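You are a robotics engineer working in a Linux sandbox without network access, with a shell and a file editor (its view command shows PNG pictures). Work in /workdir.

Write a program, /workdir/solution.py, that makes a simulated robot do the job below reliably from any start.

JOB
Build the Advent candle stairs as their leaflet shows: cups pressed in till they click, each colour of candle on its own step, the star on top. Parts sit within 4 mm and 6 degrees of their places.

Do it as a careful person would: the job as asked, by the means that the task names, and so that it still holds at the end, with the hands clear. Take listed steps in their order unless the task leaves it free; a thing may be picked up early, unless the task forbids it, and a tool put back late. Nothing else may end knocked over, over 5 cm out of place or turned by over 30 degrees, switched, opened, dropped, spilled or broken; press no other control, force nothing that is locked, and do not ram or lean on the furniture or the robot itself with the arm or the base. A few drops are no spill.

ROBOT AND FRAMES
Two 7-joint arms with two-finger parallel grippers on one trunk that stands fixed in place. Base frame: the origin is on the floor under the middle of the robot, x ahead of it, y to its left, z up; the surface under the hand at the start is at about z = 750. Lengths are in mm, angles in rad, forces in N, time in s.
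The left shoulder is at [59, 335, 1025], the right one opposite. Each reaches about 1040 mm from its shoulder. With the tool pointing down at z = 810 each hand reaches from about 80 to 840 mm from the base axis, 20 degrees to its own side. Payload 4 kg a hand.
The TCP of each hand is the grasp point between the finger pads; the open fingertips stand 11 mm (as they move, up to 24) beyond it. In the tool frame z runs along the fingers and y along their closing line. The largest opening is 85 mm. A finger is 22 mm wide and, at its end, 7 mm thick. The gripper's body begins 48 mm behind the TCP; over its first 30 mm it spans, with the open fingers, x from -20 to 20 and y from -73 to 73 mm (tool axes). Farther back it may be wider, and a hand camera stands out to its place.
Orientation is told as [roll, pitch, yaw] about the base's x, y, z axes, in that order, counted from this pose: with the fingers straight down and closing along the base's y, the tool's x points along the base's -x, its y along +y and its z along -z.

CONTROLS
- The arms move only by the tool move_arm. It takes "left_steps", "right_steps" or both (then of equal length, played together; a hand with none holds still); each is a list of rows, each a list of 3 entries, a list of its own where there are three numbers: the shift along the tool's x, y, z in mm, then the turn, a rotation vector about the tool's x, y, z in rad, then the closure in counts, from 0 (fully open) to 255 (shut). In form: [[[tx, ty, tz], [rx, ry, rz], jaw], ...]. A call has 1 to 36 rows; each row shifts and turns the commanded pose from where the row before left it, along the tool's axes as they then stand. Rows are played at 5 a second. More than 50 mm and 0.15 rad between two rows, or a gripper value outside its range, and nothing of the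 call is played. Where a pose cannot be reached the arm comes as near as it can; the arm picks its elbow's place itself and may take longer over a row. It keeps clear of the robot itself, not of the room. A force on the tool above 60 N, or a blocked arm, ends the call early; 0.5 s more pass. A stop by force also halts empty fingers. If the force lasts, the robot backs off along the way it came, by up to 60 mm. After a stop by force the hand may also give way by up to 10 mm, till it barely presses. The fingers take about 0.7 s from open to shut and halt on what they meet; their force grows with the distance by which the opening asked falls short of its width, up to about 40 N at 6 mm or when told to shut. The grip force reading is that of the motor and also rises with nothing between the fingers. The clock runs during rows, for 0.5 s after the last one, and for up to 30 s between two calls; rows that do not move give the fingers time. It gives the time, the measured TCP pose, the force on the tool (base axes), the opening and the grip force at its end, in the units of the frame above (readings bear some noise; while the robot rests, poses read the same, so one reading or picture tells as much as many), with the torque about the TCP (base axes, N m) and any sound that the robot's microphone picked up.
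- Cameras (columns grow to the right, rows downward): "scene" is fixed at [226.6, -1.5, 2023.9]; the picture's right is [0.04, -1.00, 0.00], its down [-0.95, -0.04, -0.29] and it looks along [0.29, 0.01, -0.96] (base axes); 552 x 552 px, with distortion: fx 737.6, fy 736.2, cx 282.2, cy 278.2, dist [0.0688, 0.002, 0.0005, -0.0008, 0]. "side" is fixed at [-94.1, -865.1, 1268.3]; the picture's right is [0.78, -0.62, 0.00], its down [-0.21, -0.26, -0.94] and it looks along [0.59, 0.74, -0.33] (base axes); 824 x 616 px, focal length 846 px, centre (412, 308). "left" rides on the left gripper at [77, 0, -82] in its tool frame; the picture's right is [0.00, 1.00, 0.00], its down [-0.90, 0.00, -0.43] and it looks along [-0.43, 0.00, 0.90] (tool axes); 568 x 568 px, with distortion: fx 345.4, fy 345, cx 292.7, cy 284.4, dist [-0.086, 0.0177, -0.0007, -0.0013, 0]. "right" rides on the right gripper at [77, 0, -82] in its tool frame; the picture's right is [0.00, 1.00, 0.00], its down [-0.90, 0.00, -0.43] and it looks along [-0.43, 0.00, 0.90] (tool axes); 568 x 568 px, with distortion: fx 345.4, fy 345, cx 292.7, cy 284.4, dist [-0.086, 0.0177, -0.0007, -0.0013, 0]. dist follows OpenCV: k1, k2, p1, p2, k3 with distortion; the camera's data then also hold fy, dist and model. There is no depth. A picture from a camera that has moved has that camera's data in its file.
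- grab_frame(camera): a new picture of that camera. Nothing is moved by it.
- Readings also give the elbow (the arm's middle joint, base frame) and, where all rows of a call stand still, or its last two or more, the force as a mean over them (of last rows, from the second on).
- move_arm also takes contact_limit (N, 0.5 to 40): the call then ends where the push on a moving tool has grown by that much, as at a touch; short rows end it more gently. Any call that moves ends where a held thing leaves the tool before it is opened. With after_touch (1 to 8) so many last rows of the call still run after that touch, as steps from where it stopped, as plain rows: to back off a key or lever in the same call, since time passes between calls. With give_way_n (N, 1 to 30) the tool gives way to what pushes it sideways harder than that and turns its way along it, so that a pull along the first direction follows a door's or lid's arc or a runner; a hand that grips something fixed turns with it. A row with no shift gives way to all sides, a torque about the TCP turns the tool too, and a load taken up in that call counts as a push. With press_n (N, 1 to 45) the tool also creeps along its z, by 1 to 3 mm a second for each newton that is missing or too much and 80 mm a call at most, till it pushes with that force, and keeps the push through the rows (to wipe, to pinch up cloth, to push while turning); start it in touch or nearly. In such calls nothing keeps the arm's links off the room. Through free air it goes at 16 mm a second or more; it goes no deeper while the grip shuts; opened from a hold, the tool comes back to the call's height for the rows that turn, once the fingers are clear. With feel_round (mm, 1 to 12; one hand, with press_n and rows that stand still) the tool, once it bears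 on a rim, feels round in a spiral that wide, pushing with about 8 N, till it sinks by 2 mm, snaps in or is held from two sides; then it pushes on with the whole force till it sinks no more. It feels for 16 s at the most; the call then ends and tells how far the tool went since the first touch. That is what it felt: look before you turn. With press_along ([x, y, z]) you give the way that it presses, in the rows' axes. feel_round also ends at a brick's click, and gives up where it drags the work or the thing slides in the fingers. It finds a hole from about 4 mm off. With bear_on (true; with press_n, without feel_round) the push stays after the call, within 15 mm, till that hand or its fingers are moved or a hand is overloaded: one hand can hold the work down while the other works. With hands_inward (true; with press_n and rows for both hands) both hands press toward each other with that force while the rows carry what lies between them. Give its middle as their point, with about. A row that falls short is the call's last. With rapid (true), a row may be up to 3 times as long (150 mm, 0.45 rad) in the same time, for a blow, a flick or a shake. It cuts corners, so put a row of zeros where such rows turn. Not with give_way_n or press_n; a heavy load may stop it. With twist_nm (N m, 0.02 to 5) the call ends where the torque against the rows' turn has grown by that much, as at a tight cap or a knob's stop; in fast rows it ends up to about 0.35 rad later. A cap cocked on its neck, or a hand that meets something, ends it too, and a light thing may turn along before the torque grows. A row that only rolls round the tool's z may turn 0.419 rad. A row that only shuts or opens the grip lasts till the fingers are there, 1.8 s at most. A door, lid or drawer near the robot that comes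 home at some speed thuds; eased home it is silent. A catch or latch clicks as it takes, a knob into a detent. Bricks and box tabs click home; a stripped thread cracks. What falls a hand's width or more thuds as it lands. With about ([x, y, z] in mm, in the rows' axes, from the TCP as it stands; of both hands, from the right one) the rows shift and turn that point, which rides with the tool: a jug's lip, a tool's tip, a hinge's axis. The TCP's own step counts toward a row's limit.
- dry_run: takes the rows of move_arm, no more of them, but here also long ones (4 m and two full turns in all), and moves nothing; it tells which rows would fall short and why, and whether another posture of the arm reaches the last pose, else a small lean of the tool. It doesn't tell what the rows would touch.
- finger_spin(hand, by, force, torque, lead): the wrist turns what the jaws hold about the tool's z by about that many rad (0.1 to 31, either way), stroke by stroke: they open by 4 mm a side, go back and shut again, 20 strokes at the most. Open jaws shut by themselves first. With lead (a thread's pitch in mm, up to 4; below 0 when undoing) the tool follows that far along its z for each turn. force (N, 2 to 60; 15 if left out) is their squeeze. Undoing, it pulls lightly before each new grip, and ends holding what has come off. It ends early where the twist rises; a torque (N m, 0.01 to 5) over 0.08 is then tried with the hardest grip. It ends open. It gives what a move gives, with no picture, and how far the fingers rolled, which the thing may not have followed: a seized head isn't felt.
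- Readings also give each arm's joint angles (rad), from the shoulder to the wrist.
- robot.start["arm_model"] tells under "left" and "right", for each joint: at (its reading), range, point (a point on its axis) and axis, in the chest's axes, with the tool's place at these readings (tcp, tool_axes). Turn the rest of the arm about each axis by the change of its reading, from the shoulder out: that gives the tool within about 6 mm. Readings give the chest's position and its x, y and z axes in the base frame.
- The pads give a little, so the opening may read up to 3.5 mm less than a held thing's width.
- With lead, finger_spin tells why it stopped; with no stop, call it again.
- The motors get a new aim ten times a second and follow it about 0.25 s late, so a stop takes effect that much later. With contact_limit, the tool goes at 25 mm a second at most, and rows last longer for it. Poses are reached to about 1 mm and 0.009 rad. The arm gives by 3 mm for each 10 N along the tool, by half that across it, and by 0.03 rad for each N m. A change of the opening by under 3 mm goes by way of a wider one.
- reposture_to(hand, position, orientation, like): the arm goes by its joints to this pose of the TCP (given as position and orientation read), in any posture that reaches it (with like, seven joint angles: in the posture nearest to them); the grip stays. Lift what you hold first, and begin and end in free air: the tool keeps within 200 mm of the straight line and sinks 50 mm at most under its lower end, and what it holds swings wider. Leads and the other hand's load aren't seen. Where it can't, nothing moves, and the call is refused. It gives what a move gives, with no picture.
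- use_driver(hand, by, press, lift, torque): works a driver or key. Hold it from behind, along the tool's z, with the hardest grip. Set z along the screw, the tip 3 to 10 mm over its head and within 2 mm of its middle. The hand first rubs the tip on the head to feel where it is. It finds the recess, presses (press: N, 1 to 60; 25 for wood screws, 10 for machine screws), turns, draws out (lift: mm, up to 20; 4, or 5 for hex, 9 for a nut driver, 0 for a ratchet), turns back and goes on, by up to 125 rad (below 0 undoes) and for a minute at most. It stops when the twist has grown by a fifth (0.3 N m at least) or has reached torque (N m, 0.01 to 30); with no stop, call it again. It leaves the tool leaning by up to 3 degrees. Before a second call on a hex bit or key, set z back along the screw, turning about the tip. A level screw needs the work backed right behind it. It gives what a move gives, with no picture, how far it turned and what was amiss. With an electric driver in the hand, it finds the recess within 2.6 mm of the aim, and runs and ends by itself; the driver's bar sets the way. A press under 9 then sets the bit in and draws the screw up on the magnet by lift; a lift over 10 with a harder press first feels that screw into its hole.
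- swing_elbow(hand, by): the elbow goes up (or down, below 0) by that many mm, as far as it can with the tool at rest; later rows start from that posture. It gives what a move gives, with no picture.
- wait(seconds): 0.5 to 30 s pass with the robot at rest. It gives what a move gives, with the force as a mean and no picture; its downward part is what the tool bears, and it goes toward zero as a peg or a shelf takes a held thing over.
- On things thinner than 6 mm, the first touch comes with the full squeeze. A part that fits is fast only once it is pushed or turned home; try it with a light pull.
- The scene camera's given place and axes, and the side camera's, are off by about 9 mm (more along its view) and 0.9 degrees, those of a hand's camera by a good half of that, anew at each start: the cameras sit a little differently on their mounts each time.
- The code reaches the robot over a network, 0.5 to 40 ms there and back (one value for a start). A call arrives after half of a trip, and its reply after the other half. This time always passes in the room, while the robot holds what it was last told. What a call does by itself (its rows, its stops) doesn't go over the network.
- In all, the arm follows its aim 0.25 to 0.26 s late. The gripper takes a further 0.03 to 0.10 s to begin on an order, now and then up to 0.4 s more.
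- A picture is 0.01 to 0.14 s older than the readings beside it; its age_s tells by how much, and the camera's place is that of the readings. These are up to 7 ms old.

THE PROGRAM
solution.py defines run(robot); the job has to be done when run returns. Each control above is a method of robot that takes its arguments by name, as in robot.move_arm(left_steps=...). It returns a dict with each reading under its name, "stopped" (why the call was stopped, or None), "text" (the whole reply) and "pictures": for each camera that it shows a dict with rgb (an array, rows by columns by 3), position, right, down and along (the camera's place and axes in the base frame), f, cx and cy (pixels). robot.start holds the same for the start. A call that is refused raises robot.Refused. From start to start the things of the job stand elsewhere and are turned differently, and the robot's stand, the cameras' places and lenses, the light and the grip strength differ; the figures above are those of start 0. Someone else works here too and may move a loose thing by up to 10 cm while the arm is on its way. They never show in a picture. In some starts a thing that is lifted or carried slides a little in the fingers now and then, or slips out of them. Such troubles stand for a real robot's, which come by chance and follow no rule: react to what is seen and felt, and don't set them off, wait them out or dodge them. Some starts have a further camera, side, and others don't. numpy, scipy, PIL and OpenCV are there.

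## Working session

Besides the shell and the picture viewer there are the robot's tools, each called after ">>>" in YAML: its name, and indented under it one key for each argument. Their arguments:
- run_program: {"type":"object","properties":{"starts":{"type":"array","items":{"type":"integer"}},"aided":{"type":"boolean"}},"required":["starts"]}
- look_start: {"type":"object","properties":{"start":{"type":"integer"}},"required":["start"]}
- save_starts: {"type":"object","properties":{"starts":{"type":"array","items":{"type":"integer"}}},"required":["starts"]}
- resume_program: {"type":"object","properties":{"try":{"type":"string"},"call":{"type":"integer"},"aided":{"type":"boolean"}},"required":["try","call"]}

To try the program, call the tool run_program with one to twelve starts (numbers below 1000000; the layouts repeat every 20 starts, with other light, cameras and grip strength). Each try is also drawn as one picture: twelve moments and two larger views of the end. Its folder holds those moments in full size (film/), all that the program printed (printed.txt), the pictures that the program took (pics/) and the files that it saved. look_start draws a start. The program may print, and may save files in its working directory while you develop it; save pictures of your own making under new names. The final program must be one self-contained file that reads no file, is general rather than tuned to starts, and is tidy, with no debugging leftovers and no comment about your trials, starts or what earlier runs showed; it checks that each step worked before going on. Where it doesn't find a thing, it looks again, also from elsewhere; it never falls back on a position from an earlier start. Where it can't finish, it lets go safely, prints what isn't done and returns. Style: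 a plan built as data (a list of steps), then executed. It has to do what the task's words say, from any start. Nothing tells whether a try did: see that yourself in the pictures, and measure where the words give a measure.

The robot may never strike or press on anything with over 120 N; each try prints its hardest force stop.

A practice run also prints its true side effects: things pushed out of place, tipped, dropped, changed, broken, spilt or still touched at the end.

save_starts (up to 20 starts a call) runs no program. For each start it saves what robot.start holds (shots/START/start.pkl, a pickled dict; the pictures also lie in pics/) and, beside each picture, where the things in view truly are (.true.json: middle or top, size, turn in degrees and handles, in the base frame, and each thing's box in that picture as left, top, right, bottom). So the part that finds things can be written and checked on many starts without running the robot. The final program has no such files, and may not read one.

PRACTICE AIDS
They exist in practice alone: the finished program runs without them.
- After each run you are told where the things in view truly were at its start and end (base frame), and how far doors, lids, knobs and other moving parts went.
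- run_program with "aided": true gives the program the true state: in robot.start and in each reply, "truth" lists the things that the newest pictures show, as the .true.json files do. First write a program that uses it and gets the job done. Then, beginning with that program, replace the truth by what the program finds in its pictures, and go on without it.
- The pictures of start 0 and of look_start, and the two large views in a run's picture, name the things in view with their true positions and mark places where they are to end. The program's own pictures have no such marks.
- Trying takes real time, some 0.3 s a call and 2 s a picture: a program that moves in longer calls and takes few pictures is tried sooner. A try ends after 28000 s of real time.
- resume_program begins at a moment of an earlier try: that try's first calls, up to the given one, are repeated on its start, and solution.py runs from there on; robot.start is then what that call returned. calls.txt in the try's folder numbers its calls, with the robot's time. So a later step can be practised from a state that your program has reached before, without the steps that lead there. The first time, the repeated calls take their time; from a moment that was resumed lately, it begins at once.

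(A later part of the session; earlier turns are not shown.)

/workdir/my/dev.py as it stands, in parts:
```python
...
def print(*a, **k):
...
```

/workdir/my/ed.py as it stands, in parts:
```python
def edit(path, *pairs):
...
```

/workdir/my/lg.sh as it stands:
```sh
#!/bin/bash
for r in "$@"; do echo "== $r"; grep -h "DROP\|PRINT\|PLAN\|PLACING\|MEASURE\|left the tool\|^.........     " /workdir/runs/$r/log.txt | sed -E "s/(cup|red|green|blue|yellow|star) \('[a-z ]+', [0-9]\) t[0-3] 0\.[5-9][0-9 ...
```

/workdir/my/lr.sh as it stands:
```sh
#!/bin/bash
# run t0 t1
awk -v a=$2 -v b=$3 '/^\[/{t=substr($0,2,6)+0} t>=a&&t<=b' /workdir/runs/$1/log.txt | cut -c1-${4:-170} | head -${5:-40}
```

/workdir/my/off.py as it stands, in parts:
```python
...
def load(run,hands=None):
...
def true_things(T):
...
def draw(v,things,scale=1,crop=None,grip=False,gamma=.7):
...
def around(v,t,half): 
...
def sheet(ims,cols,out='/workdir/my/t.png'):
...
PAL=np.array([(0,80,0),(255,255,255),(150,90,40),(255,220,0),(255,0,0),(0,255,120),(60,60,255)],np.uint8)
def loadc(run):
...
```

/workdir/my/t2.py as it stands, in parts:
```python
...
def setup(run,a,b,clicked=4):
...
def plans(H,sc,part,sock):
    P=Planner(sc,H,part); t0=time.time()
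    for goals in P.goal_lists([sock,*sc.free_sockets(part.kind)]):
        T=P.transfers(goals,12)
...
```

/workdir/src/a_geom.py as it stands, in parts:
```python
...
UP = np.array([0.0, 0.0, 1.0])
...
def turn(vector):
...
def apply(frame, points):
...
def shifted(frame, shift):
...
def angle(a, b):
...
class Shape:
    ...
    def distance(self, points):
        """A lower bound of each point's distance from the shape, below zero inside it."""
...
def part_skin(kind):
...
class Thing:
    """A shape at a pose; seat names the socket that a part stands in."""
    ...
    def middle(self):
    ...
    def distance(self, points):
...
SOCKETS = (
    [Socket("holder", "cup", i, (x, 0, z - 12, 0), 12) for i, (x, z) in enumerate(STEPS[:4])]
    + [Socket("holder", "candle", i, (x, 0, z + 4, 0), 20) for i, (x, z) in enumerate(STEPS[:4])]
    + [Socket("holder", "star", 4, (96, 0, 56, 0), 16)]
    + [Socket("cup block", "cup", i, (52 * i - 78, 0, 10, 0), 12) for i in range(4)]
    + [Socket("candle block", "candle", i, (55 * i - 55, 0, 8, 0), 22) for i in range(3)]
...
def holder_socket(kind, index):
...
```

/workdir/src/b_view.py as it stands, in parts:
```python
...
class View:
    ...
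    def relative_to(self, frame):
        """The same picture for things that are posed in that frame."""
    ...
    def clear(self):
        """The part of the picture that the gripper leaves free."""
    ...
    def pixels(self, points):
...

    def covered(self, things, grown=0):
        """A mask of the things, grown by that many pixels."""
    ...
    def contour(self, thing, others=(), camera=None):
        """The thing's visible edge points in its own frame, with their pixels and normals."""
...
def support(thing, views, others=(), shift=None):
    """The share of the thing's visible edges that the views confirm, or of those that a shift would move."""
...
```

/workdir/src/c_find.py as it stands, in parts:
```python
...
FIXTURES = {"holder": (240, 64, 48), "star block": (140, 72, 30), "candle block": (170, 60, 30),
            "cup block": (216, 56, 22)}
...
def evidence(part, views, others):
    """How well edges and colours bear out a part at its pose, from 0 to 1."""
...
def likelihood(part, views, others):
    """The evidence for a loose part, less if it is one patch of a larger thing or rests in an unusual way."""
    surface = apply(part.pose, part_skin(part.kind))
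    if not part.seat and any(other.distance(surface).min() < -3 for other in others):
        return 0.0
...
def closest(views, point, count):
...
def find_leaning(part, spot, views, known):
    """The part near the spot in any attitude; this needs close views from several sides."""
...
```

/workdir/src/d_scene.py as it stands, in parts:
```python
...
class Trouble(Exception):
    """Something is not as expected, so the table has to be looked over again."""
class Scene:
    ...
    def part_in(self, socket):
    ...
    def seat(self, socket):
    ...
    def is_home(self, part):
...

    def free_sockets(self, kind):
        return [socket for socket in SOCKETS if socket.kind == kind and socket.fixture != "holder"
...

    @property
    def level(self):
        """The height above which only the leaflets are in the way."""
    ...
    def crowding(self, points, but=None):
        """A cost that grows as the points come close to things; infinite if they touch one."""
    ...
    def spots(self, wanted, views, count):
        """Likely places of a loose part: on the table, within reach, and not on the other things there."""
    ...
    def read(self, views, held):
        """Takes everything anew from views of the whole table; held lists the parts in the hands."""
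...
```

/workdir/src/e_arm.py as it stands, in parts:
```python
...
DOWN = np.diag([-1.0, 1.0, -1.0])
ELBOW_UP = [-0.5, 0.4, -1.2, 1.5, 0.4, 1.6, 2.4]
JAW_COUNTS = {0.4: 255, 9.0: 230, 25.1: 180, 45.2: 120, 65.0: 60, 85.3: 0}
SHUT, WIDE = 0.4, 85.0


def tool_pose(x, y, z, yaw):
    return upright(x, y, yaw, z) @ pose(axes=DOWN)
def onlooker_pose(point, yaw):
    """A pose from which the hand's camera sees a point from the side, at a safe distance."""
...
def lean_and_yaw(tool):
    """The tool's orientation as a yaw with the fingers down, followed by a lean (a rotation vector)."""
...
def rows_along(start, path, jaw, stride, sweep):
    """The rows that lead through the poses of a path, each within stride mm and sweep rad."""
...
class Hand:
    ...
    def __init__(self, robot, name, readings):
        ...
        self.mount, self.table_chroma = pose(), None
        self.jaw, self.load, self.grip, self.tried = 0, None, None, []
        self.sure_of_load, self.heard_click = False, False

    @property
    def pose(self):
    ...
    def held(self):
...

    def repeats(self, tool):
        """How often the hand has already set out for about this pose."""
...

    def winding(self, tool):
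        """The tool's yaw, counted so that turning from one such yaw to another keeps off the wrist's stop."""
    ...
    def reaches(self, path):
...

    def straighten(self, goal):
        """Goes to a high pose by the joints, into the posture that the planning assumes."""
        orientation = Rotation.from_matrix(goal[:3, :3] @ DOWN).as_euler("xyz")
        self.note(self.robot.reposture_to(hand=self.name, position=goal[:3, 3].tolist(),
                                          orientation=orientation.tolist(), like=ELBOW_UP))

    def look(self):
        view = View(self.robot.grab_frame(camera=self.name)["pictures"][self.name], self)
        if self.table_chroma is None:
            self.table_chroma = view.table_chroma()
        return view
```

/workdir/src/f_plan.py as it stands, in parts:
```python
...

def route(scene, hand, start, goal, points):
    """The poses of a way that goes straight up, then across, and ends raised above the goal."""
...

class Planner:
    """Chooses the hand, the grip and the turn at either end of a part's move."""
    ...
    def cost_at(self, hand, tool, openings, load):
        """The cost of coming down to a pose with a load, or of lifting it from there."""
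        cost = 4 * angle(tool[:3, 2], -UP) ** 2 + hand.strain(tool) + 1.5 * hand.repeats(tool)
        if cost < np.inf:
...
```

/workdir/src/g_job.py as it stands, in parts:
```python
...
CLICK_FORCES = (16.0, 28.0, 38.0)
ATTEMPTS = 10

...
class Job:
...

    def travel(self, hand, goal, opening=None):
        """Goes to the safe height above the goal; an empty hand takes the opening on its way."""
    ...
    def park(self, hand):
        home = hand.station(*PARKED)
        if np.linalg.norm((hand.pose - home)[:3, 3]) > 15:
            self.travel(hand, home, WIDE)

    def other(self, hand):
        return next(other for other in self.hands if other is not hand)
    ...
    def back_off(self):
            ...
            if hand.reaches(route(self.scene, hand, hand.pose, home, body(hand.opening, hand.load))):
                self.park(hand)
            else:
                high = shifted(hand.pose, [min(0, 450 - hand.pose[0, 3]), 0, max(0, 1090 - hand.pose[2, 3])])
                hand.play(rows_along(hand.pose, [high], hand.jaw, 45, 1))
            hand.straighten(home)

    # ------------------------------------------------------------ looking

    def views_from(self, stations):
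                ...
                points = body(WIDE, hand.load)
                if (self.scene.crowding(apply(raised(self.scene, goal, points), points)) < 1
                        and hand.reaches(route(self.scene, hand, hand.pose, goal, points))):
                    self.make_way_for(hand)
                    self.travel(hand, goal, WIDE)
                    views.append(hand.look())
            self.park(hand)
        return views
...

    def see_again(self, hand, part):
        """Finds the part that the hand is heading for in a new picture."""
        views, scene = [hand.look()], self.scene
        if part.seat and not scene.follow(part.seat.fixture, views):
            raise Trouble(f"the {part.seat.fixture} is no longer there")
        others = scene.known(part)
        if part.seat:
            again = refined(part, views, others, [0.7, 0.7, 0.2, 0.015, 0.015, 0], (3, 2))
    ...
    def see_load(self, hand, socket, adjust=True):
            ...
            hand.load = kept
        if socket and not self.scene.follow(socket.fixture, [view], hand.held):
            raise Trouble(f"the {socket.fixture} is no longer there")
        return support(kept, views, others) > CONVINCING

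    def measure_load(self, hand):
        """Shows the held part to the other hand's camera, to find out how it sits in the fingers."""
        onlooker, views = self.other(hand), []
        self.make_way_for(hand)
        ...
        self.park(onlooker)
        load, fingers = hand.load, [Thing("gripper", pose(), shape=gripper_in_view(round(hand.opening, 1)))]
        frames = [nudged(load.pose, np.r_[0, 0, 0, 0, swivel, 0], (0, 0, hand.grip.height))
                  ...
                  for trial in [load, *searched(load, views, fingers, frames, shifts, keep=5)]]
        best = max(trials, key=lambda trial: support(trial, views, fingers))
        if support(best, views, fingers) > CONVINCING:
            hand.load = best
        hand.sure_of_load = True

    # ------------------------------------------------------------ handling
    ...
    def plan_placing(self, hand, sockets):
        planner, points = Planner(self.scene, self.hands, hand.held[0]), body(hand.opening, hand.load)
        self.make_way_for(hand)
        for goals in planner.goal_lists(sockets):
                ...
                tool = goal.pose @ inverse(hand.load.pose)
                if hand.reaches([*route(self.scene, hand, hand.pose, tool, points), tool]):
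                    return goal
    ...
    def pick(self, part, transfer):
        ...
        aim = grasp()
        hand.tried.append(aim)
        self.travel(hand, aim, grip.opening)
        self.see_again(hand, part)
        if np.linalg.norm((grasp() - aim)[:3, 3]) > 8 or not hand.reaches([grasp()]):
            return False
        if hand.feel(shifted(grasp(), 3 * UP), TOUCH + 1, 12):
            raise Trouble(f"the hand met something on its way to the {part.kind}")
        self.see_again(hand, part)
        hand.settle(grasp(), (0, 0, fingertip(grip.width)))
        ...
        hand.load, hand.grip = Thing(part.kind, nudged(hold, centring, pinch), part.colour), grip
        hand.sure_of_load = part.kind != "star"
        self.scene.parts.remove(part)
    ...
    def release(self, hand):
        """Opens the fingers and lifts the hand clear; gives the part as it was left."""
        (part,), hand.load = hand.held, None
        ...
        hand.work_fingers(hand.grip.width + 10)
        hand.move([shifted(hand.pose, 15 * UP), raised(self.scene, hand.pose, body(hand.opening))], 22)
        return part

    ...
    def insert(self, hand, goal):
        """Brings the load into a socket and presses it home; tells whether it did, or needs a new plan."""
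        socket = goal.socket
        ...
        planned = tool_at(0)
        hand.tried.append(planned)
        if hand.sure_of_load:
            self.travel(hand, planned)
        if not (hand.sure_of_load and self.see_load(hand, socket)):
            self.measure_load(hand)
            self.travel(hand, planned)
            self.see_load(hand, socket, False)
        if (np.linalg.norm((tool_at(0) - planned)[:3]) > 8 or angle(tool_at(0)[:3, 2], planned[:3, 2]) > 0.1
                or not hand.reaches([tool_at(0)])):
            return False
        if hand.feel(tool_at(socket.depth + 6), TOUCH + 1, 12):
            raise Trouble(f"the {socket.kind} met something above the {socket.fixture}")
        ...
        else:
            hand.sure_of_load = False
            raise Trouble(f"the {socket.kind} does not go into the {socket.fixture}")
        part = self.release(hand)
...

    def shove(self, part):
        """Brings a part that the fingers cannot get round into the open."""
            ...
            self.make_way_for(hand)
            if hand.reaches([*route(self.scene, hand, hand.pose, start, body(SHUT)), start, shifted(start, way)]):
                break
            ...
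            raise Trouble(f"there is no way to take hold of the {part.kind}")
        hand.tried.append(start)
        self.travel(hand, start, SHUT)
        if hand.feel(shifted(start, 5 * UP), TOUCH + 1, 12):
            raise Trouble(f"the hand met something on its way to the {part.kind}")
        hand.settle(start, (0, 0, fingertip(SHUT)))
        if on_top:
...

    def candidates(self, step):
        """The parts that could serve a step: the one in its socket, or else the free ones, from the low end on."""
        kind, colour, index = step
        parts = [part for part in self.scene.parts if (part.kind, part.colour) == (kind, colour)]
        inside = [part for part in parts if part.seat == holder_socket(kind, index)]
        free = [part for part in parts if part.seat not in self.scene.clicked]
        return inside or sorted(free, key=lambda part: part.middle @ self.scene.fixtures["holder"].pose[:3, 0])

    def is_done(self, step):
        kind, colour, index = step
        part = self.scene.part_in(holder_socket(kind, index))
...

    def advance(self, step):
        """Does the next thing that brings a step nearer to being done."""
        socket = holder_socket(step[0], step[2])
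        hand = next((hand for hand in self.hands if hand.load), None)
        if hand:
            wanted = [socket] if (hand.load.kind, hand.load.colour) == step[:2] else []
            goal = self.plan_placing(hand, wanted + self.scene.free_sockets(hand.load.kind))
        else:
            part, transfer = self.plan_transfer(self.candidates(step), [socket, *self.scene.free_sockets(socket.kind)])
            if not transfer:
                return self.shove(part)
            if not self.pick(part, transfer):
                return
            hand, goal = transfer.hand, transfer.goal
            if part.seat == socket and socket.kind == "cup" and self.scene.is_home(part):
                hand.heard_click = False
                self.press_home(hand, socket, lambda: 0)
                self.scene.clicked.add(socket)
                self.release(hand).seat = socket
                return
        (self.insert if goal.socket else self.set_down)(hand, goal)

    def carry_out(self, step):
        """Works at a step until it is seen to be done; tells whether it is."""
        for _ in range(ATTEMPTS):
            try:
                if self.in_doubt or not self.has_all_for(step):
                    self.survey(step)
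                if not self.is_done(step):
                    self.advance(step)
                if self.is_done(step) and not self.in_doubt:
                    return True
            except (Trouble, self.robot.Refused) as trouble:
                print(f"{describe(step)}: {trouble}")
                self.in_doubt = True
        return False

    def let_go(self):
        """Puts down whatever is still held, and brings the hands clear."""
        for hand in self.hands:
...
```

View /workdir/my/t.png

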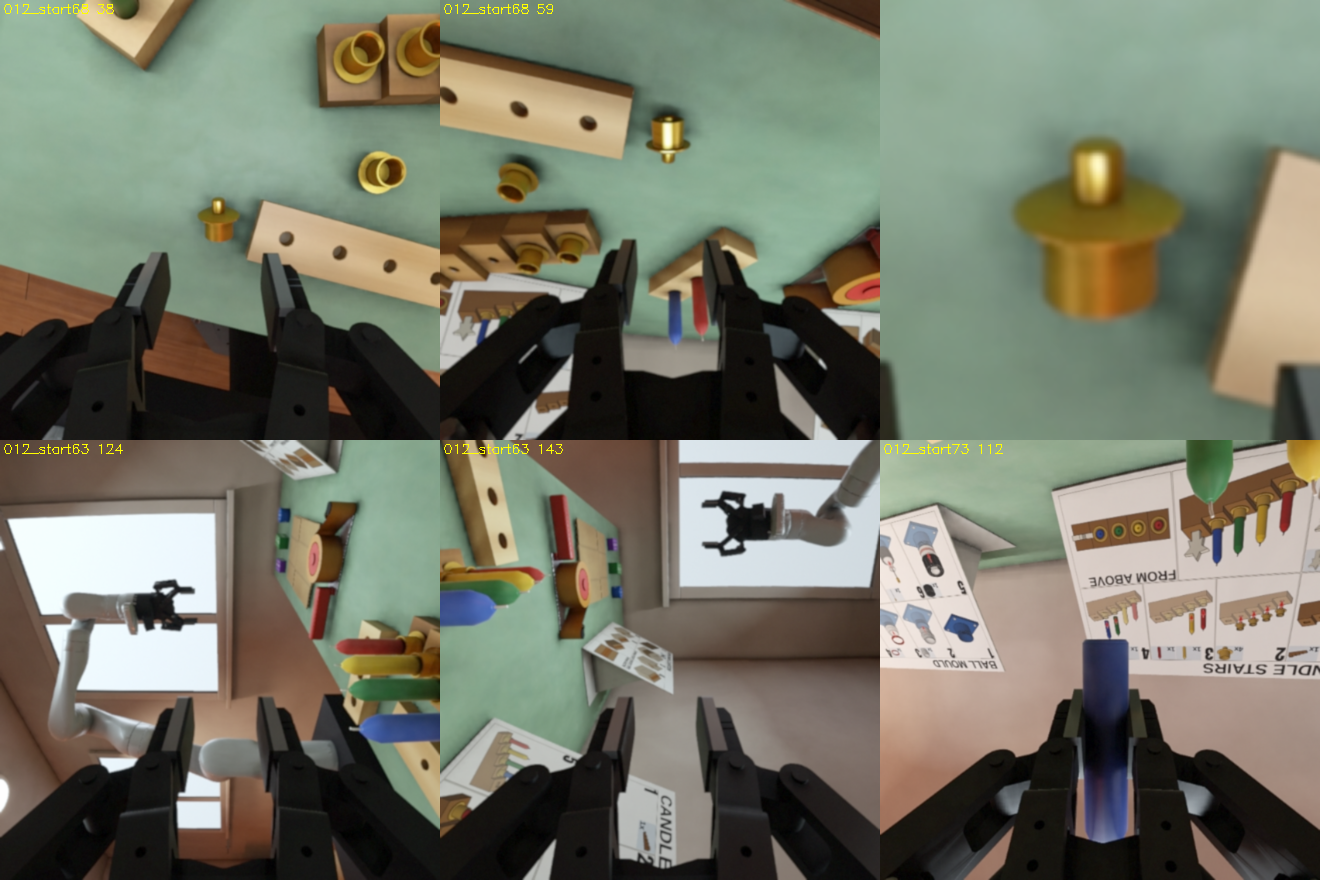

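```bash
cd /workdir; ls runs/012_start63 | head -20; for r in 63 66 71 73 74; do echo == $r; tail -3 runs/012_start$r/calls.txt | cut -c1-150; done; my/lg.sh 012_start66 012_start74 | grep -A30 "DROP star\|==" | grep "star\|!\|==\|MEAS" | cut -c1-130 | head -40
```

```text
cal.pkl
calls.txt
film
film.png
log.txt
pics
printed.txt
shots.pkl
solution.py
== 63
811 1797.4 s move_arm
812 1799.4 s move_arm
813 1799.4 s grab_frame
== 66
665 1416.6 s grab_frame
666 1420.8 s move_arm
667 1424.0 s move_arm
== 71
758 1718.0 s grab_frame
759 1718.3 s dry_run
760 1722.2 s move_arm
== 73
481 1092.0 s dry_run
482 1092.7 s move_arm
483 1092.8 s dry_run
== 74
705 1379.3 s grab_frame
706 1379.3 s dry_run
707 1381.8 s move_arm
== 012_start66
[762] DROP star at [486 -67 986] step 4/5
[803] star [559 -64 756] t90 0.61
[803] PLAN star at [558 -63 756 ] tilt 90 -> [608 180 756] right cost 48 w57/70 h67 lean -75
[906] star [564 180 756] t90 0.65
[906] PLAN star at [564 179 756 ] tilt 90 -> H4 left cost 28 w35/48 h32 lean -53
[971] MEASURE #99 d[-25 -0 -6] r[-0 -53 -0] sup 0 err [-1 -9 24] tilt 0.8/52
[1033] star [555 181 756] t90 0.65
[1033] PLAN star at [554 180 756 ] tilt 90 -> H4 left cost 38 w35/48 h32 lean -60
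[1099] MEASURE #111 d[-0 -0 -0] r[0 -0 -0] sup 0 err [-0 -0 0] tilt 59.7/60
[1126] ! the star is not where it was seen
[1165] star [550 -127 756] t90 0.58
[1165] PLAN star at [550 -126 756 ] tilt 90 -> ('star block', 'star', 0) left cost 38 w35/48 h32 lean 82
[1231] MEASURE #124 d[0 0 0] r[0 0 0] sup 0 err [-0 1 -0] tilt 82.4/84
[1262] ! the star block is no longer there
[1310] PLACING ('star block', 'star', 0)
[1347] MEASURE #138 d[0 0 0] r[0 0 0] sup 0 err [-1 -0 0] tilt 82.5/85
[1352] ! the left hand did not get where it was sent
[1387] PLACING ('star block', 'star', 0)
[1420] MEASURE #147 d[0 0 0] r[0 0 0] sup 0 err [-2 -0 0] tilt 82.2/85
[1424] ! the left hand did not get where it was sent
== 012_start74
[491] ! there is no way to take hold of the cup
[770] MEASURE #73 d[0 0 0] r[0 0 -0] sup 0 err [-0 -0 -0] tilt 22.5/22
[1049] DROP star at [439 -214 983] step 1/4
[1090] star [357 -219 756] t90 0.60
[1090] PLAN star at [357 -219 756 ] tilt 90 -> H4 left cost 28 w35/48 h32 lean -45
[1118] PLAN star at [356 -218 756 ] tilt 90 -> H4 left cost 30 w35/48 h32 lean -53
[1142] MEASURE #115 d[0 0 0] r[0 0 0] sup 0 err [0 0 0] tilt 52.5/52
[1183] ! the star does not go into the holder
[1186] ! it found no way there; nothing moved
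[1188] ! it found no way there; nothing moved
[1239] MEASURE #130 d[3 -0 -3] r[0 3 -0] sup 0 err [0 -0 1] tilt 56.6/57
[1260] ! the star is not where it was seen
[1294] star [586 252 756] t90 0.66
[1294] PLAN star at [586 251 756 ] tilt 90 -> ('star block', 'star', 0) left cost 30 w57/70 h67 lean -68
[1351] MEASURE #143 d[-3 0 8] r[0 -8 0] sup 0 err [2 -0 -1] tilt 58.7/64
[1358] ! the star block is no longer there
```

```bash
cd /workdir; my/lr.sh 012_start74 1142 1240 330 30 | grep -v "feel\|settle\|load #\|READ\|^.........     "; python3 - <<'E'
import pickle
for run,i in(('012_start73',112),('012_start74',121)):
    s=pickle.load(open(f'/workdir/runs/{run}/shots.pkl','rb'))[i]
    print(s[0],s[1],{k:v for k,v in s[3].items() if 'joint' in k or 'position' in k or 'orient' in k})
E
grep -n "" runs/012_start73/calls.txt | sed -n '462,474p'
```

```text
[1142.6]   dry: right hand would fall short: row 14, 15 (row 14: the arm would meet the other arm; short by 34.0 mm and 0.105 rad; no clear posture reaches the last pose from here)
[1142.6]   dry: right hand would fall short: row 12, 13, 14, 15 (row 12: the arm would meet the other arm; short by 36.0 mm and 0.087 rad; no clear posture reaches the last pose from here; it does with the tool turned by [-0.454, 0.052, -0.262] r
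[1142.6] MEASURE #115 d[0. 0. 0.] r[0. 0. 0.] sup 0.00 err [0.27 0.59 0.01] tilt 52.5/52 cpu 0.1
[1183.2] PRINT star on step 5: the star does not go into the holder
[1185.4]   dry: left hand would fall short: row 3, 4, 5 (row 3: the arm would meet the robot's body; short by 31.0 mm and 0.087 rad; another posture of the arm reaches the last pose)
[1186.5] PRINT star on step 5: it found no way there; nothing moved
[1187.3]   dry: left hand would fall short: row 2, 3, 4, 5 (row 2: the arm would meet the robot's body; short by 22.0 mm and 0.07 rad; another posture of the arm reaches the last pose)
[1188.0] PRINT star on step 5: it found no way there; nothing moved
[1188.8]   dry: left hand would fall short: row 2, 3, 4, 5 (row 2: the arm would meet the robot's body; short by 22.0 mm and 0.07 rad; another posture of the arm reaches the last pose)
see_load left {'left_position': [508.0, -61.3, 1004.6], 'left_orientation': [0.005, -1.178, -0.3], 'left_joint angles': [1.19, 0.492, 0.183, 2.136, 2.147, 0.77, 0.414], 'right_position': [361.3, -589.0, 1101.4], 'right_orientation': [-0.004, -0.002, -1.395], 'right_joint angles': [-0.485, 0.201, 0.288, 1.459, -0.054, 1.491, 2.519], 'chest position': [0.1, -0.1, 1024.8], "left joints allow a turn about the tool's z of": [2.967, -3.665], "right joints allow a turn about the tool's z of": [6.283, -0.524]}
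see_load left {'left_position': [486.4, 119.2, 867.0], 'left_orientation': [-0.009, -0.916, 0.407], 'left_joint angles': [-1.381, -1.271, -1.702, 2.11, -1.187, 0.401, 2.906], 'right_position': [356.5, -586.7, 1098.4], 'right_orientation': [0.005, 0.001, -1.403], 'right_joint angles': [-1.23, 0.248, -0.668, 1.461, 0.148, 1.484, 2.302], 'chest position': [-0.1, 0.1, 1024.6], "left joints allow a turn about the tool's z of": [0.0, -6.109], "right joints allow a turn about the tool's z of": [5.585, -1.571]}
462:462 1047.2 s dry_run
463:463 1053.4 s move_arm
464:464 1053.4 s grab_frame
465:465 1053.7 s dry_run
466:466 1061.0 s move_arm
467:467 1061.0 s grab_frame
468:468 1062.1 s move_arm
469:469 1063.1 s move_arm
470:470 1064.8 s move_arm
471:471 1068.2 s move_arm
472:472 1077.1 s move_arm
473:473 1079.0 s move_arm
474:474 1079.0 s grab_frame
```

```bash
cd /workdir; grep "READ" runs/012_start71/log.txt | cut -c1-40 | head -8; cat > my/t.py <<'E'
exec(open('/workdir/my/t2.py').read())
H,V,sc=setup('012_start71',33,46,1)
print([(i,v.tag) for i,v in enumerate(V) if 30<i<64])
print([(t['name'],t['centre'],t['tilt']) for t in V[42].truth if 'cup' in t['name']])
print([(p.kind,p.middle.round()) for p in sc.parts if p.kind=='cup'])
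w=Thing('cup',pose())
for s in sc.spots(w,V[33:47],8): print(s)
c=np.array([552,-52,800.])
ims=[]
for v in closest(V[33:47],c,4):
    p=v.pixels(c).round().astype(int); ims.append(draw(v,[],3,(p[0]-50,p[1]-50,p[0]+50,p[1]+50)))
    ims.append(cv2.resize(np.pad(PAL[v.tints],((60,60),(60,60),(0,0)))[p[1]+10:p[1]+110,p[0]+10:p[0]+110],(300,300),interpolation=0))
sheet(ims,4)
E
python3 my/t.py
```

```text
[  79.3] READ 6 views to #11 cpu 46.8 le
[ 169.4] READ 6 views to #19 cpu 36.4 le
[ 230.8] READ 14 views to #27 cpu 60.8 l
[ 413.6] READ 6 views to #44 cpu 46.4 le
[ 474.2] READ 14 views to #52 cpu 62.4 l
[ 668.4] READ 6 views to #73 cpu 34.6 le
[ 729.4] READ 14 views to #81 cpu 60.6 l
[ 903.1] READ 6 views to #100 cpu 38.4 l
[(31, 'views_from'), (32, 'see_again'), (33, 'see_again'), (34, 'see_load'), (35, 'see_load'), (36, 'see_again'), (37, 'see_again'), (38, 'see_again'), (39, 'views_from'), (40, 'views_from'), (41, 'views_from'), (42, 'views_from'), (43, 'views_from'), (44, 'views_from'), (45, 'views_from'), (46, 'views_from'), (47, 'views_from'), (48, 'views_from'), (49, 'views_from'), (50, 'views_from'), (51, 'views_from'), (52, 'views_from'), (53, 'views_from'), (54, 'views_from'), (55, 'views_from'), (56, 'views_from'), (57, 'views_from'), (58, 'views_from'), (59, 'views_from'), (60, 'views_from'), (61, 'views_from'), (62, 'views_from'), (63, 'views_from')]
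[('candle cup', [362.0, 105.0, 766.0], 47), ('candle cup', [300.0, 11.0, 768.0], 0), ('candle cup', [552.0, -55.0, 798.0], 30), ('candle cup', [567.0, -108.0, 780.0], 0)]
[('cup', array([ 567., -108.,  780.])), ('cup', array([300.,  11., 768.]))]
[360. 104. 760.]
[604. 400. 760.]
[480. 408. 760.]
[ 404. -492.  760.]
[ 492. -452.  760.]
[552. 408. 760.]
[328. 584. 760.]
[548. 584. 760.]
```

View /workdir/my/t.png

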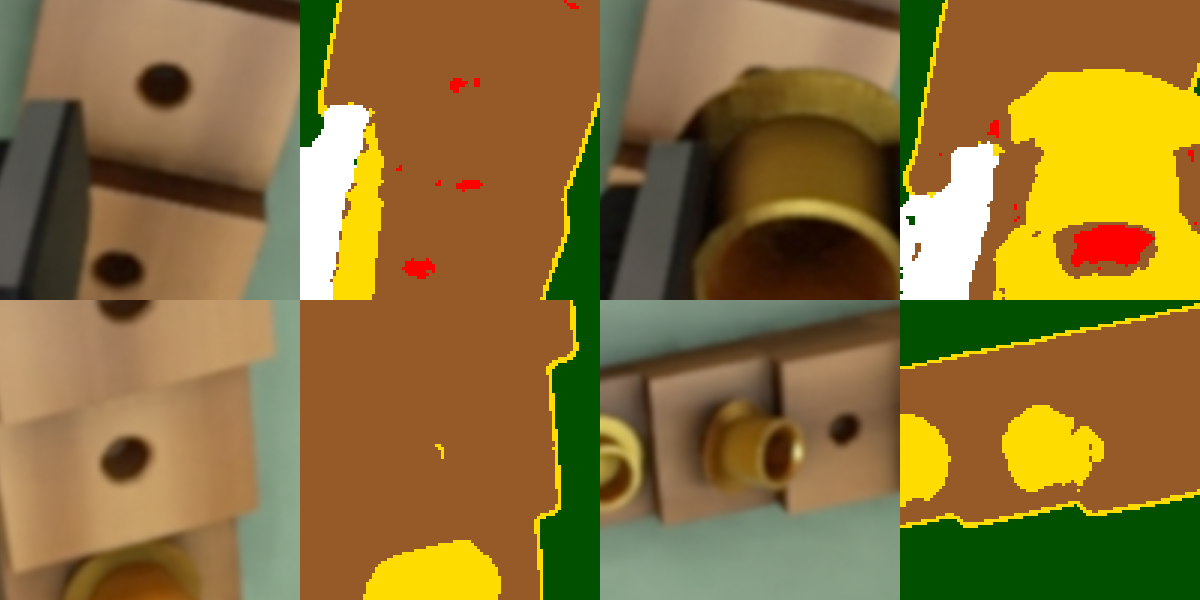

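```bash
cd /workdir; cat > my/t.py <<'E'
exec(open('/workdir/my/t2.py').read())
H,V,sc=setup('012_start71',39,52,1)
print([(p.kind,p.middle.round()) for p in sc.parts if p.kind=='cup'])
w=Thing('cup',pose())
S=sc.spots(w,V[39:53],5)
print(np.array(S))
c=np.array([552,-55,798.])
print([(i,np.linalg.norm(V[i].tool[:2,3]-c[:2]).round()) for i in range(53,66)])
close=[v for v in V[53:66] if np.linalg.norm(v.tool[:2,3]-c[:2])<40]
known=sc.known()
for s in [x for x in S if np.linalg.norm(x[:2]-c[:2])<30]+[c]:
  for vs in (close,closest(V[39:53],c,4)):
    if vs:
      for f in (find_resting,find_leaning):
        p=f(w,s,vs,known); print(s,len(vs),f.__name__,p.middle,np.degrees(p.tilt).round(),round(likelihood(p,vs,known),2),round(evidence(p,vs,known),2),round(support(p,vs,known),2), min(o.distance(apply(p.pose,part_skin('cup'))).min() for o in known).round(1))
E
python3 my/t.py
```

```text
[('cup', array([ 566., -108.,  780.])), ('cup', array([300.,  11., 768.])), ('cup', array([362., 104., 766.]))]
[[ 392. -496.  760.]
 [ 548.  -56.  802.]
 [ 492. -448.  760.]
 [ 604.  400.  760.]
 [ 480.  408.  760.]]
[(53, np.float64(20.0)), (54, np.float64(15.0)), (55, np.float64(11.0)), (56, np.float64(11.0)), (57, np.float64(443.0)), (58, np.float64(433.0)), (59, np.float64(433.0)), (60, np.float64(442.0)), (61, np.float64(637.0)), (62, np.float64(628.0)), (63, np.float64(631.0)), (64, np.float64(646.0)), (65, np.float64(262.0))]
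[548. -56. 802.] 4 find_resting [554.03 -58.34 802.14] 47.0 0.34 0.36 0.36 0.0
[548. -56. 802.] 4 find_leaning [549.76 -59.28 799.4 ] 46.0 0.35 0.36 0.36 -2.7
[548. -56. 802.] 4 find_resting [550.67 -53.57 804.  ] 180.0 0.39 0.46 0.46 0.0
[548. -56. 802.] 4 find_leaning [551.31 -55.04 799.15] 35.0 0.0 0.56 0.56 -4.4
[552. -55. 798.] 4 find_resting [554.19 -58.57 802.14] 47.0 0.35 0.36 0.36 0.0
[552. -55. 798.] 4 find_leaning [549.76 -59.2  799.52] 46.0 0.35 0.36 0.36 -2.6
[552. -55. 798.] 4 find_resting [550.7  -53.53 804.  ] 180.0 0.39 0.46 0.46 0.0
[552. -55. 798.] 4 find_leaning [551.72 -54.85 798.25] 33.0 0.0 0.52 0.52 -5.6
```

```bash
cd /workdir; cat > my/t.py <<'E'
exec(open('/workdir/my/t2.py').read())
H,V,sc=setup('012_start71',39,52,1)
w=Thing('cup',pose()); c=np.array([552,-55,798.]); known=sc.known()
for i in (39,42,46,50,53,56,70,80): print(i,[(t['centre'],t['tilt']) for t in V[i].truth if 'cup' in t['name'] and np.linalg.norm(t['centre']-c)<20])
close=V[53:57]
p=find_leaning(w,c,close,known)
ims=[draw(v,[p],2,around(v,p,75)) for v in close]+[draw(v,[],2,around(v,p,75)) for v in close]
sheet(ims,4)
E
python3 my/t.py
```

```text
39 [([552.0, -55.0, 798.0], 30)]
42 [([552.0, -55.0, 798.0], 30)]
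46 [([552.0, -55.0, 798.0], 30)]
50 [([552.0, -55.0, 798.0], 30)]
53 [([552.0, -55.0, 798.0], 30)]
56 [([552.0, -55.0, 798.0], 30)]
70 [([552.0, -54.0, 798.0], 31)]
80 [([552.0, -54.0, 798.0], 31)]
```

View /workdir/my/t.png

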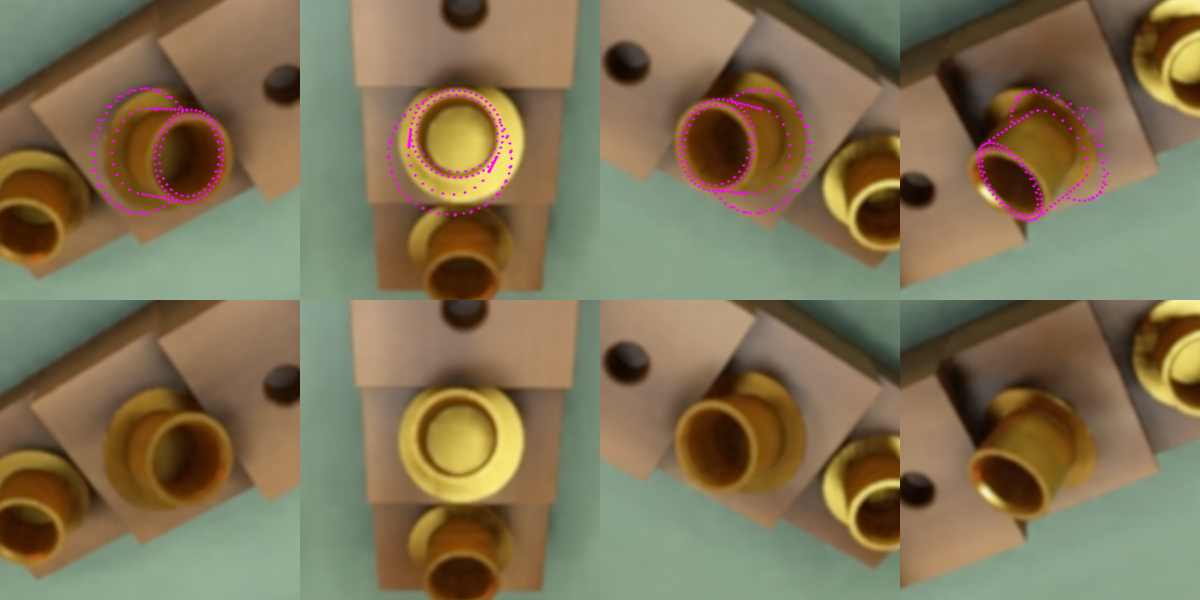

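```bash
cd /workdir; cat > my/t.py <<'E'
exec(open('/workdir/my/off.py').read())
from collections import defaultdict
C=defaultdict(list)
for run in ('011_start55','011_start60','011_start61','011_start70','012_start66','012_start74','012_start63'):
    hands,V=loadc(run)
    for v in V:
        if v.tag in('see_again','see_load'):
            T=true_things(v.truth); tilt=np.degrees(angle(v.tool[:3,2],-UP))
            for ks,name in ((('cup','candle','star'),None),(tuple(FIXTURES),None)):
                c=[t for t in T if t.kind in ks and np.linalg.norm((t.middle-v.tool[:3,3])[:2])<(25 if 'cup' in ks else 125)]
                if c and (v.tag=='see_again' or 'holder' in ks):
                    t=min(c,key=lambda t:np.linalg.norm(t.middle-v.tool[:3,3]))
                    C[t.kind,tilt>35].append(len(v.contour(t,[o for o in T if o is not t])[0]))
for k in sorted(C): print(k,len(C[k]),np.percentile(C[k],[0,5,25,50,100]))
E
python3 my/t.py
```

```text
('candle', np.False_) 87 [ 90.  91. 114. 115. 126.]
('candle block', np.False_) 46 [ 40.    59.25  79.75 103.   150.  ]
('cup', np.False_) 89 [159. 160. 162. 165. 182.]
('cup', np.True_) 1 [172. 172. 172. 172. 172.]
('cup block', np.False_) 13 [ 75.  75.  86. 115. 189.]
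('holder', np.False_) 189 [ 31.  150.4 208.  261.  415. ]
('holder', np.True_) 31 [ 16.   23.5  42.5 141.  411. ]
('star', np.False_) 18 [ 79.   80.7  83.  102.  141. ]
('star block', np.False_) 40 [ 33.    47.75 115.25 129.5  149.  ]
('star block', np.True_) 11 [  0.   42.5  89.   92.  146. ]
```

```bash
cd /workdir; cp -r src my/src_v1; cat > my/t.py <<'E'
exec(open('/workdir/my/ed.py').read())
edit('src/b_view.py',
('''    def covered(self, things, grown=0):''','''    def takes_in(self, thing):
        """Whether enough of a thing's edges lie in the picture to tell if it is there."""
        return len(self.contour(thing)[0]) >= 50

    def covered(self, things, grown=0):'''))
edit('src/c_find.py',
('any(other.distance(surface).min() < -3 for other in others)','any(np.mean(other.distance(surface) < -3) > 0.06 for other in others)'))
edit('src/d_scene.py',
(('    def free_sockets','    @property\n    def level'),'''    def lying_over(self, socket):
        """The loose parts that bar the way into a socket."""
        surface = apply(self.seat(socket), part_skin(socket.kind))
        column = np.vstack([surface + rise * UP for rise in (0, 20, 40)])
        return [part for part in self.parts if not part.seat and part.distance(column).min() < 1]

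    def is_free(self, socket):
        return socket.fixture in self.fixtures and not self.part_in(socket) and not self.lying_over(socket)

    def spare_sockets(self, kind):
        return [socket for socket in SOCKETS if socket.kind == kind and socket.fixture != "holder" and self.is_free(socket)]

'''))
edit('src/e_arm.py',
('''        self.jaw, self.load, self.grip, self.tried = 0, None, None, []
        self.sure_of_load, self.heard_click = False, False
''','''        self.jaw, self.load, self.grip, self.hold = 0, None, None, ASSUMED
        self.avoided, self.heard_click = [], False
'''),
('SHUT, WIDE = 0.4, 85.0\n','SHUT, WIDE = 0.4, 85.0\n# How well it is known how a part sits in the fingers.\nASSUMED, DOUBTFUL, MEASURED = range(3)\n'),
(('    def repeats','    def winding'),'''    def avoid(self, tool, cost=1.5):
        """Makes poses like this one dearer, so that a step that has to be repeated is done another way."""
        self.avoided.append((tool, cost))

    def reluctance(self, tool):
        return sum(cost for tried, cost in self.avoided
                   if np.linalg.norm((tool - tried)[:3, 3]) < 12 and np.linalg.norm((tool - tried)[:3, :3]) < 0.6)

'''),
(('    def straighten','    def look'),'''    def straighten(self, goal):
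        """Goes to a high pose by the joints, into the posture that the planning assumes; tells whether it did."""
        orientation = Rotation.from_matrix(goal[:3, :3] @ DOWN).as_euler("xyz")
        try:
            self.note(self.robot.reposture_to(hand=self.name, position=goal[:3, 3].tolist(),
                                              orientation=orientation.tolist(), like=ELBOW_UP))
        except self.robot.Refused:
            return False
        return True

'''))
edit('src/f_plan.py',
('1.5 * hand.repeats(tool)','hand.reluctance(tool)'),
(('def route','class Planner'),'''def route(scene, hand, start, goal, points, level=False):
    """The poses of a way that goes straight up, then across, and ends raised above the goal.

    On a level route the tool gives up its lean before it goes across.
    """
    def gap(tool):
        return min([leaflet.distance(apply(tool, points)).min() for leaflet in scene.leaflets], default=np.inf)

    first, last = raised(scene, start, points), raised(scene, goal, points)
    stops = [np.r_[tool[:3, 3], lean_and_yaw(tool)[0], hand.winding(at)] for tool, at in ((first, start), (last, last))]
    if level:
        stops[1:1] = [stop * [1, 1, 1, 0.2, 0.2, 0.2, 1] for stop in stops]
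    between = []
    for a, b in zip(stops, stops[1:]):
        count = 1 + int(max(np.linalg.norm((b - a)[:3]) / 90, np.linalg.norm((b - a)[3:]) / 0.4))
        between += list(np.linspace(a, b, count + 1)[1:])
    wanted = min(30, gap(first), gap(last))
    path = [first]
    for values in between[:-1]:
        tool = raised(scene, pose(values[:3], turn(values[3:6]) @ turn(values[6] * UP) @ DOWN), points)
        while gap(tool) < wanted and tool[0, 3] > 300:
            tool = shifted(tool, [-10, 0, 0])
        path.append(tool)
    return path + [last]


'''))
edit('src/g_job.py',
('ATTEMPTS = 10','ATTEMPTS = 16'),
(('    def travel','    def other'),'''    def way(self, hand, goal, opening=None, onward=()):
        """A route to the safe height above the goal that is in reach, as are the onward poses; else None."""
        points = body(opening or hand.opening, hand.load)
        for level in (False, True):
            path = route(self.scene, hand, hand.pose, goal, points, level)
            if hand.reaches([*path, *onward]):
                return path
        return None

    def follow(self, hand, path, opening=None):
        """Goes along a route; an empty hand takes the opening on its way."""
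        if not path:
            raise Trouble(f"the {hand.name} hand has no way to where it is needed")
        if path[0][2, 3] > hand.pose[2, 3] + 3:
            hand.move([shifted(hand.pose, min(24, path[0][2, 3] - hand.pose[2, 3]) * UP), path[0]], 22)
        if opening and not hand.load:
            hand.set_opening(opening)
        hand.move(path[1:])

    def travel(self, hand, goal, opening=None):
        self.follow(hand, self.way(hand, goal, opening), opening)

    def park(self, hand):
        home = hand.station(*PARKED)
        if np.linalg.norm((hand.pose - home)[:3, 3]) < 15:
            return
        path = self.way(hand, home, WIDE)
        if not path:
            x, y, z = hand.pose[:3, 3]
            high = tool_pose(min(x, 450), y, max(z, 1100), lean_and_yaw(hand.pose)[1])
            hand.play(rows_along(hand.pose, [shifted(hand.pose, (high[2, 3] - z) * UP), high], hand.jaw, 30, 0.1))
            if hand.straighten(home):
                return
        self.follow(hand, path or self.way(hand, home, WIDE), WIDE)

'''),
(('            home = hand.station(*PARKED)\n            if hand.reaches','    # ------------------------------------------------------------ looking'),'''            self.park(hand)
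            hand.straighten(hand.station(*PARKED))

'''),
('''                if (self.scene.crowding(apply(raised(self.scene, goal, points), points)) < 1
                        and hand.reaches(route(self.scene, hand, hand.pose, goal, points))):
                    self.make_way_for(hand)
                    self.travel(hand, goal, WIDE)
                    views.append(hand.look())
''','''                roomy = self.scene.crowding(apply(raised(self.scene, goal, points), points)) < 1
                path = roomy and self.way(hand, goal, WIDE)
                if path:
                    self.follow(hand, path, WIDE)
                    views.append(hand.look())
'''),
('''    def see_again(self, hand, part):
        """Finds the part that the hand is heading for in a new picture."""
        views, scene = [hand.look()], self.scene
        if part.seat and not scene.follow(part.seat.fixture, views):
            raise Trouble(f"the {part.seat.fixture} is no longer there")
        others = scene.known(part)
''','''    def see_fixture(self, kind, view, others=()):
        if view.takes_in(self.scene.fixtures[kind]) and not self.scene.follow(kind, [view], others):
            raise Trouble(f"the {kind} is no longer there")

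    def see_again(self, hand, part):
        """Finds the part that the hand is heading for in a new picture, if that takes it in."""
        views, scene = [hand.look()], self.scene
        if part.seat:
            self.see_fixture(part.seat.fixture, views[0])
        if not views[0].takes_in(part):
            return
        others = scene.known(part)
'''),
('''        if socket and not self.scene.follow(socket.fixture, [view], hand.held):
            raise Trouble(f"the {socket.fixture} is no longer there")
''','''        if socket:
            self.see_fixture(socket.fixture, view, hand.held)
'''),
(('        onlooker, views = self.other(hand), []','        load, fingers = hand.load'),'''        onlooker = self.other(hand)
        self.make_way_for(hand)
        self.travel(hand, hand.station(*SHOWING))
        views = [hand.look().relative_to(hand.pose)]
        for yaw in (-0.3, 0.1):
            path = self.way(onlooker, onlooker_pose(hand.held[0].middle, onlooker.side * yaw), WIDE)
            if path:
                self.follow(onlooker, path, WIDE)
                views.append(onlooker.look().relative_to(hand.pose))
        self.park(onlooker)
'''),
('''        best = max(trials, key=lambda trial: support(trial, views, fingers))
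''','''        best = max(trials, key=lambda trial: support(trial, views, fingers) + 0.04 * (trial is trials[0]))
'''),
('        hand.sure_of_load = True\n','        hand.hold = MEASURED\n'),
('''        planner, points = Planner(self.scene, self.hands, hand.held[0]), body(hand.opening, hand.load)
''','''        planner = Planner(self.scene, self.hands, hand.held[0])
'''),
('if hand.reaches([*route(self.scene, hand, hand.pose, tool, points), tool]):','if self.way(hand, tool, onward=[tool]):'),
('        hand.tried.append(aim)\n','        hand.avoid(aim)\n'),
('''        if hand.feel(shifted(grasp(), 3 * UP), TOUCH + 1, 12):
''','''        if hand.feel(shifted(grasp(), 3 * UP), TOUCH + 1, 12):
            hand.avoid(aim, np.inf)
'''),
('hand.sure_of_load = part.kind != "star"','hand.hold = DOUBTFUL if part.kind == "star" else ASSUMED'),
('''        """Opens the fingers and lifts the hand clear; gives the part as it was left."""''','''        """Opens the fingers, draws them back and lifts the hand clear; gives the part as it was left."""'''),
('''        hand.move([shifted(hand.pose, 15 * UP), raised(self.scene, hand.pose, body(hand.opening))], 22)
''','''        back = hand.pose @ pose((0, 0, -35))
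        hand.move([back, raised(self.scene, back, body(hand.opening))], 22)
'''),
(('        hand.tried.append(planned)','        if (np.linalg.norm((tool_at(0)'),'''        self.travel(hand, planned)
        if not self.see_load(hand, socket, hand.hold != MEASURED) and hand.hold != MEASURED:
            hand.hold = DOUBTFUL
            return
        hand.avoid(planned)
'''),
('''                or not hand.reaches([tool_at(0)])):
            return False
''','''                or not hand.reaches([tool_at(0)])):
            return
'''),
('''        """Brings the load into a socket and presses it home; tells whether it did, or needs a new plan."""''','''        """Brings the load into a socket and presses it home, unless what it sees there calls for a new plan."""'''),
('            hand.sure_of_load = False\n','            hand.hold = DOUBTFUL\n'),
('''        self.see_again(hand, part)
        return True

    def press_home''','''        self.see_again(hand, part)

    def press_home'''),
('if hand.reaches([*route(self.scene, hand, hand.pose, start, body(SHUT)), start, shifted(start, way)]):','if self.way(hand, start, SHUT, [start, shifted(start, way)]):'),
('        hand.tried.append(start)\n','        hand.avoid(start)\n'),
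('''        if hand.feel(shifted(start, 5 * UP), TOUCH + 1, 12):
''','''        if hand.feel(shifted(start, 5 * UP), TOUCH + 1, 12):
            hand.avoid(start, np.inf)
'''),
(('    def candidates','    def is_done'),'''    def candidates(self, step):
        """The parts that could serve a step: one in or over its socket, or else the free ones, from the low end on."""
        kind, colour, index = step
        socket, along = holder_socket(kind, index), self.scene.fixtures["holder"].pose[:3, 0]
        parts = [part for part in self.scene.parts if (part.kind, part.colour) == (kind, colour)]
        there = [part for part in parts if part.seat == socket or part in self.scene.lying_over(socket)]
        free = [part for part in parts if part.seat not in self.scene.clicked]
        return there or sorted(free, key=lambda part: part.middle @ along)

'''),
(('    def advance','    def let_go'),'''    def advance(self, step):
        """Does the next thing that brings a step nearer to being done."""
        socket, goal = holder_socket(step[0], step[2]), None
        hand = next((hand for hand in self.hands if hand.load), None)
        if not hand:
            part, transfer = self.plan_transfer(self.candidates(step), [socket, *self.scene.spare_sockets(socket.kind)])
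            if not transfer:
                return self.shove(part)
            if not self.pick(part, transfer):
                return None
            hand, goal = transfer.hand, transfer.goal
            if part.seat == socket and socket.kind == "cup" and self.scene.is_home(part):
                return self.press_again(hand, socket)
        if hand.hold == DOUBTFUL and (not goal or goal.socket):
            self.measure_load(hand)
            goal = None
        if not goal:
            fits = (hand.load.kind, hand.load.colour) == step[:2] and self.scene.is_free(socket)
            goal = self.plan_placing(hand, [socket] * fits + self.scene.spare_sockets(hand.load.kind))
        return self.insert(hand, goal) if goal.socket else self.set_down(hand, goal)

    def carry_out(self, step):
        """Works at a step until it is seen to be done; tells whether it is."""
        for hand in self.hands:
            hand.avoided.clear()
        for _ in range(ATTEMPTS):
            try:
                if self.in_doubt or not self.has_all_for(step):
                    self.survey(step)
                if not self.is_done(step):
                    self.advance(step)
                if self.is_done(step) and not self.in_doubt:
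                    return True
            except (Trouble, self.robot.Refused) as trouble:
                print(f"{describe(step)}: {trouble}")
                self.in_doubt = True
        return False

'''),
('''    def shove(self, part):''','''    def press_again(self, hand, socket):
        """Makes sure of a cup that sits all the way down in the holder, where it may have clicked already."""
        hand.heard_click = False
        self.press_home(hand, socket, lambda: 0)
        self.scene.clicked.add(socket)
        self.release(hand).seat = socket

    def shove(self, part):'''))
E
python3 my/t.py; sed -i 's/sc.free_sockets/sc.spare_sockets/' my/t2.py; grep -n "tried\|sure_of\|free_sockets" src/*; my/build.sh dev
```

```text
src/e_arm.py:95:        return sum(cost for tried, cost in self.avoided
src/e_arm.py:96:                   if np.linalg.norm((tool - tried)[:3, 3]) < 12 and np.linalg.norm((tool - tried)[:3, :3]) < 0.6)
src/g_job.py:12:# Offsets, across and along the fingers' closing line, at which a part is tried in its socket.
1972 solution.py
```

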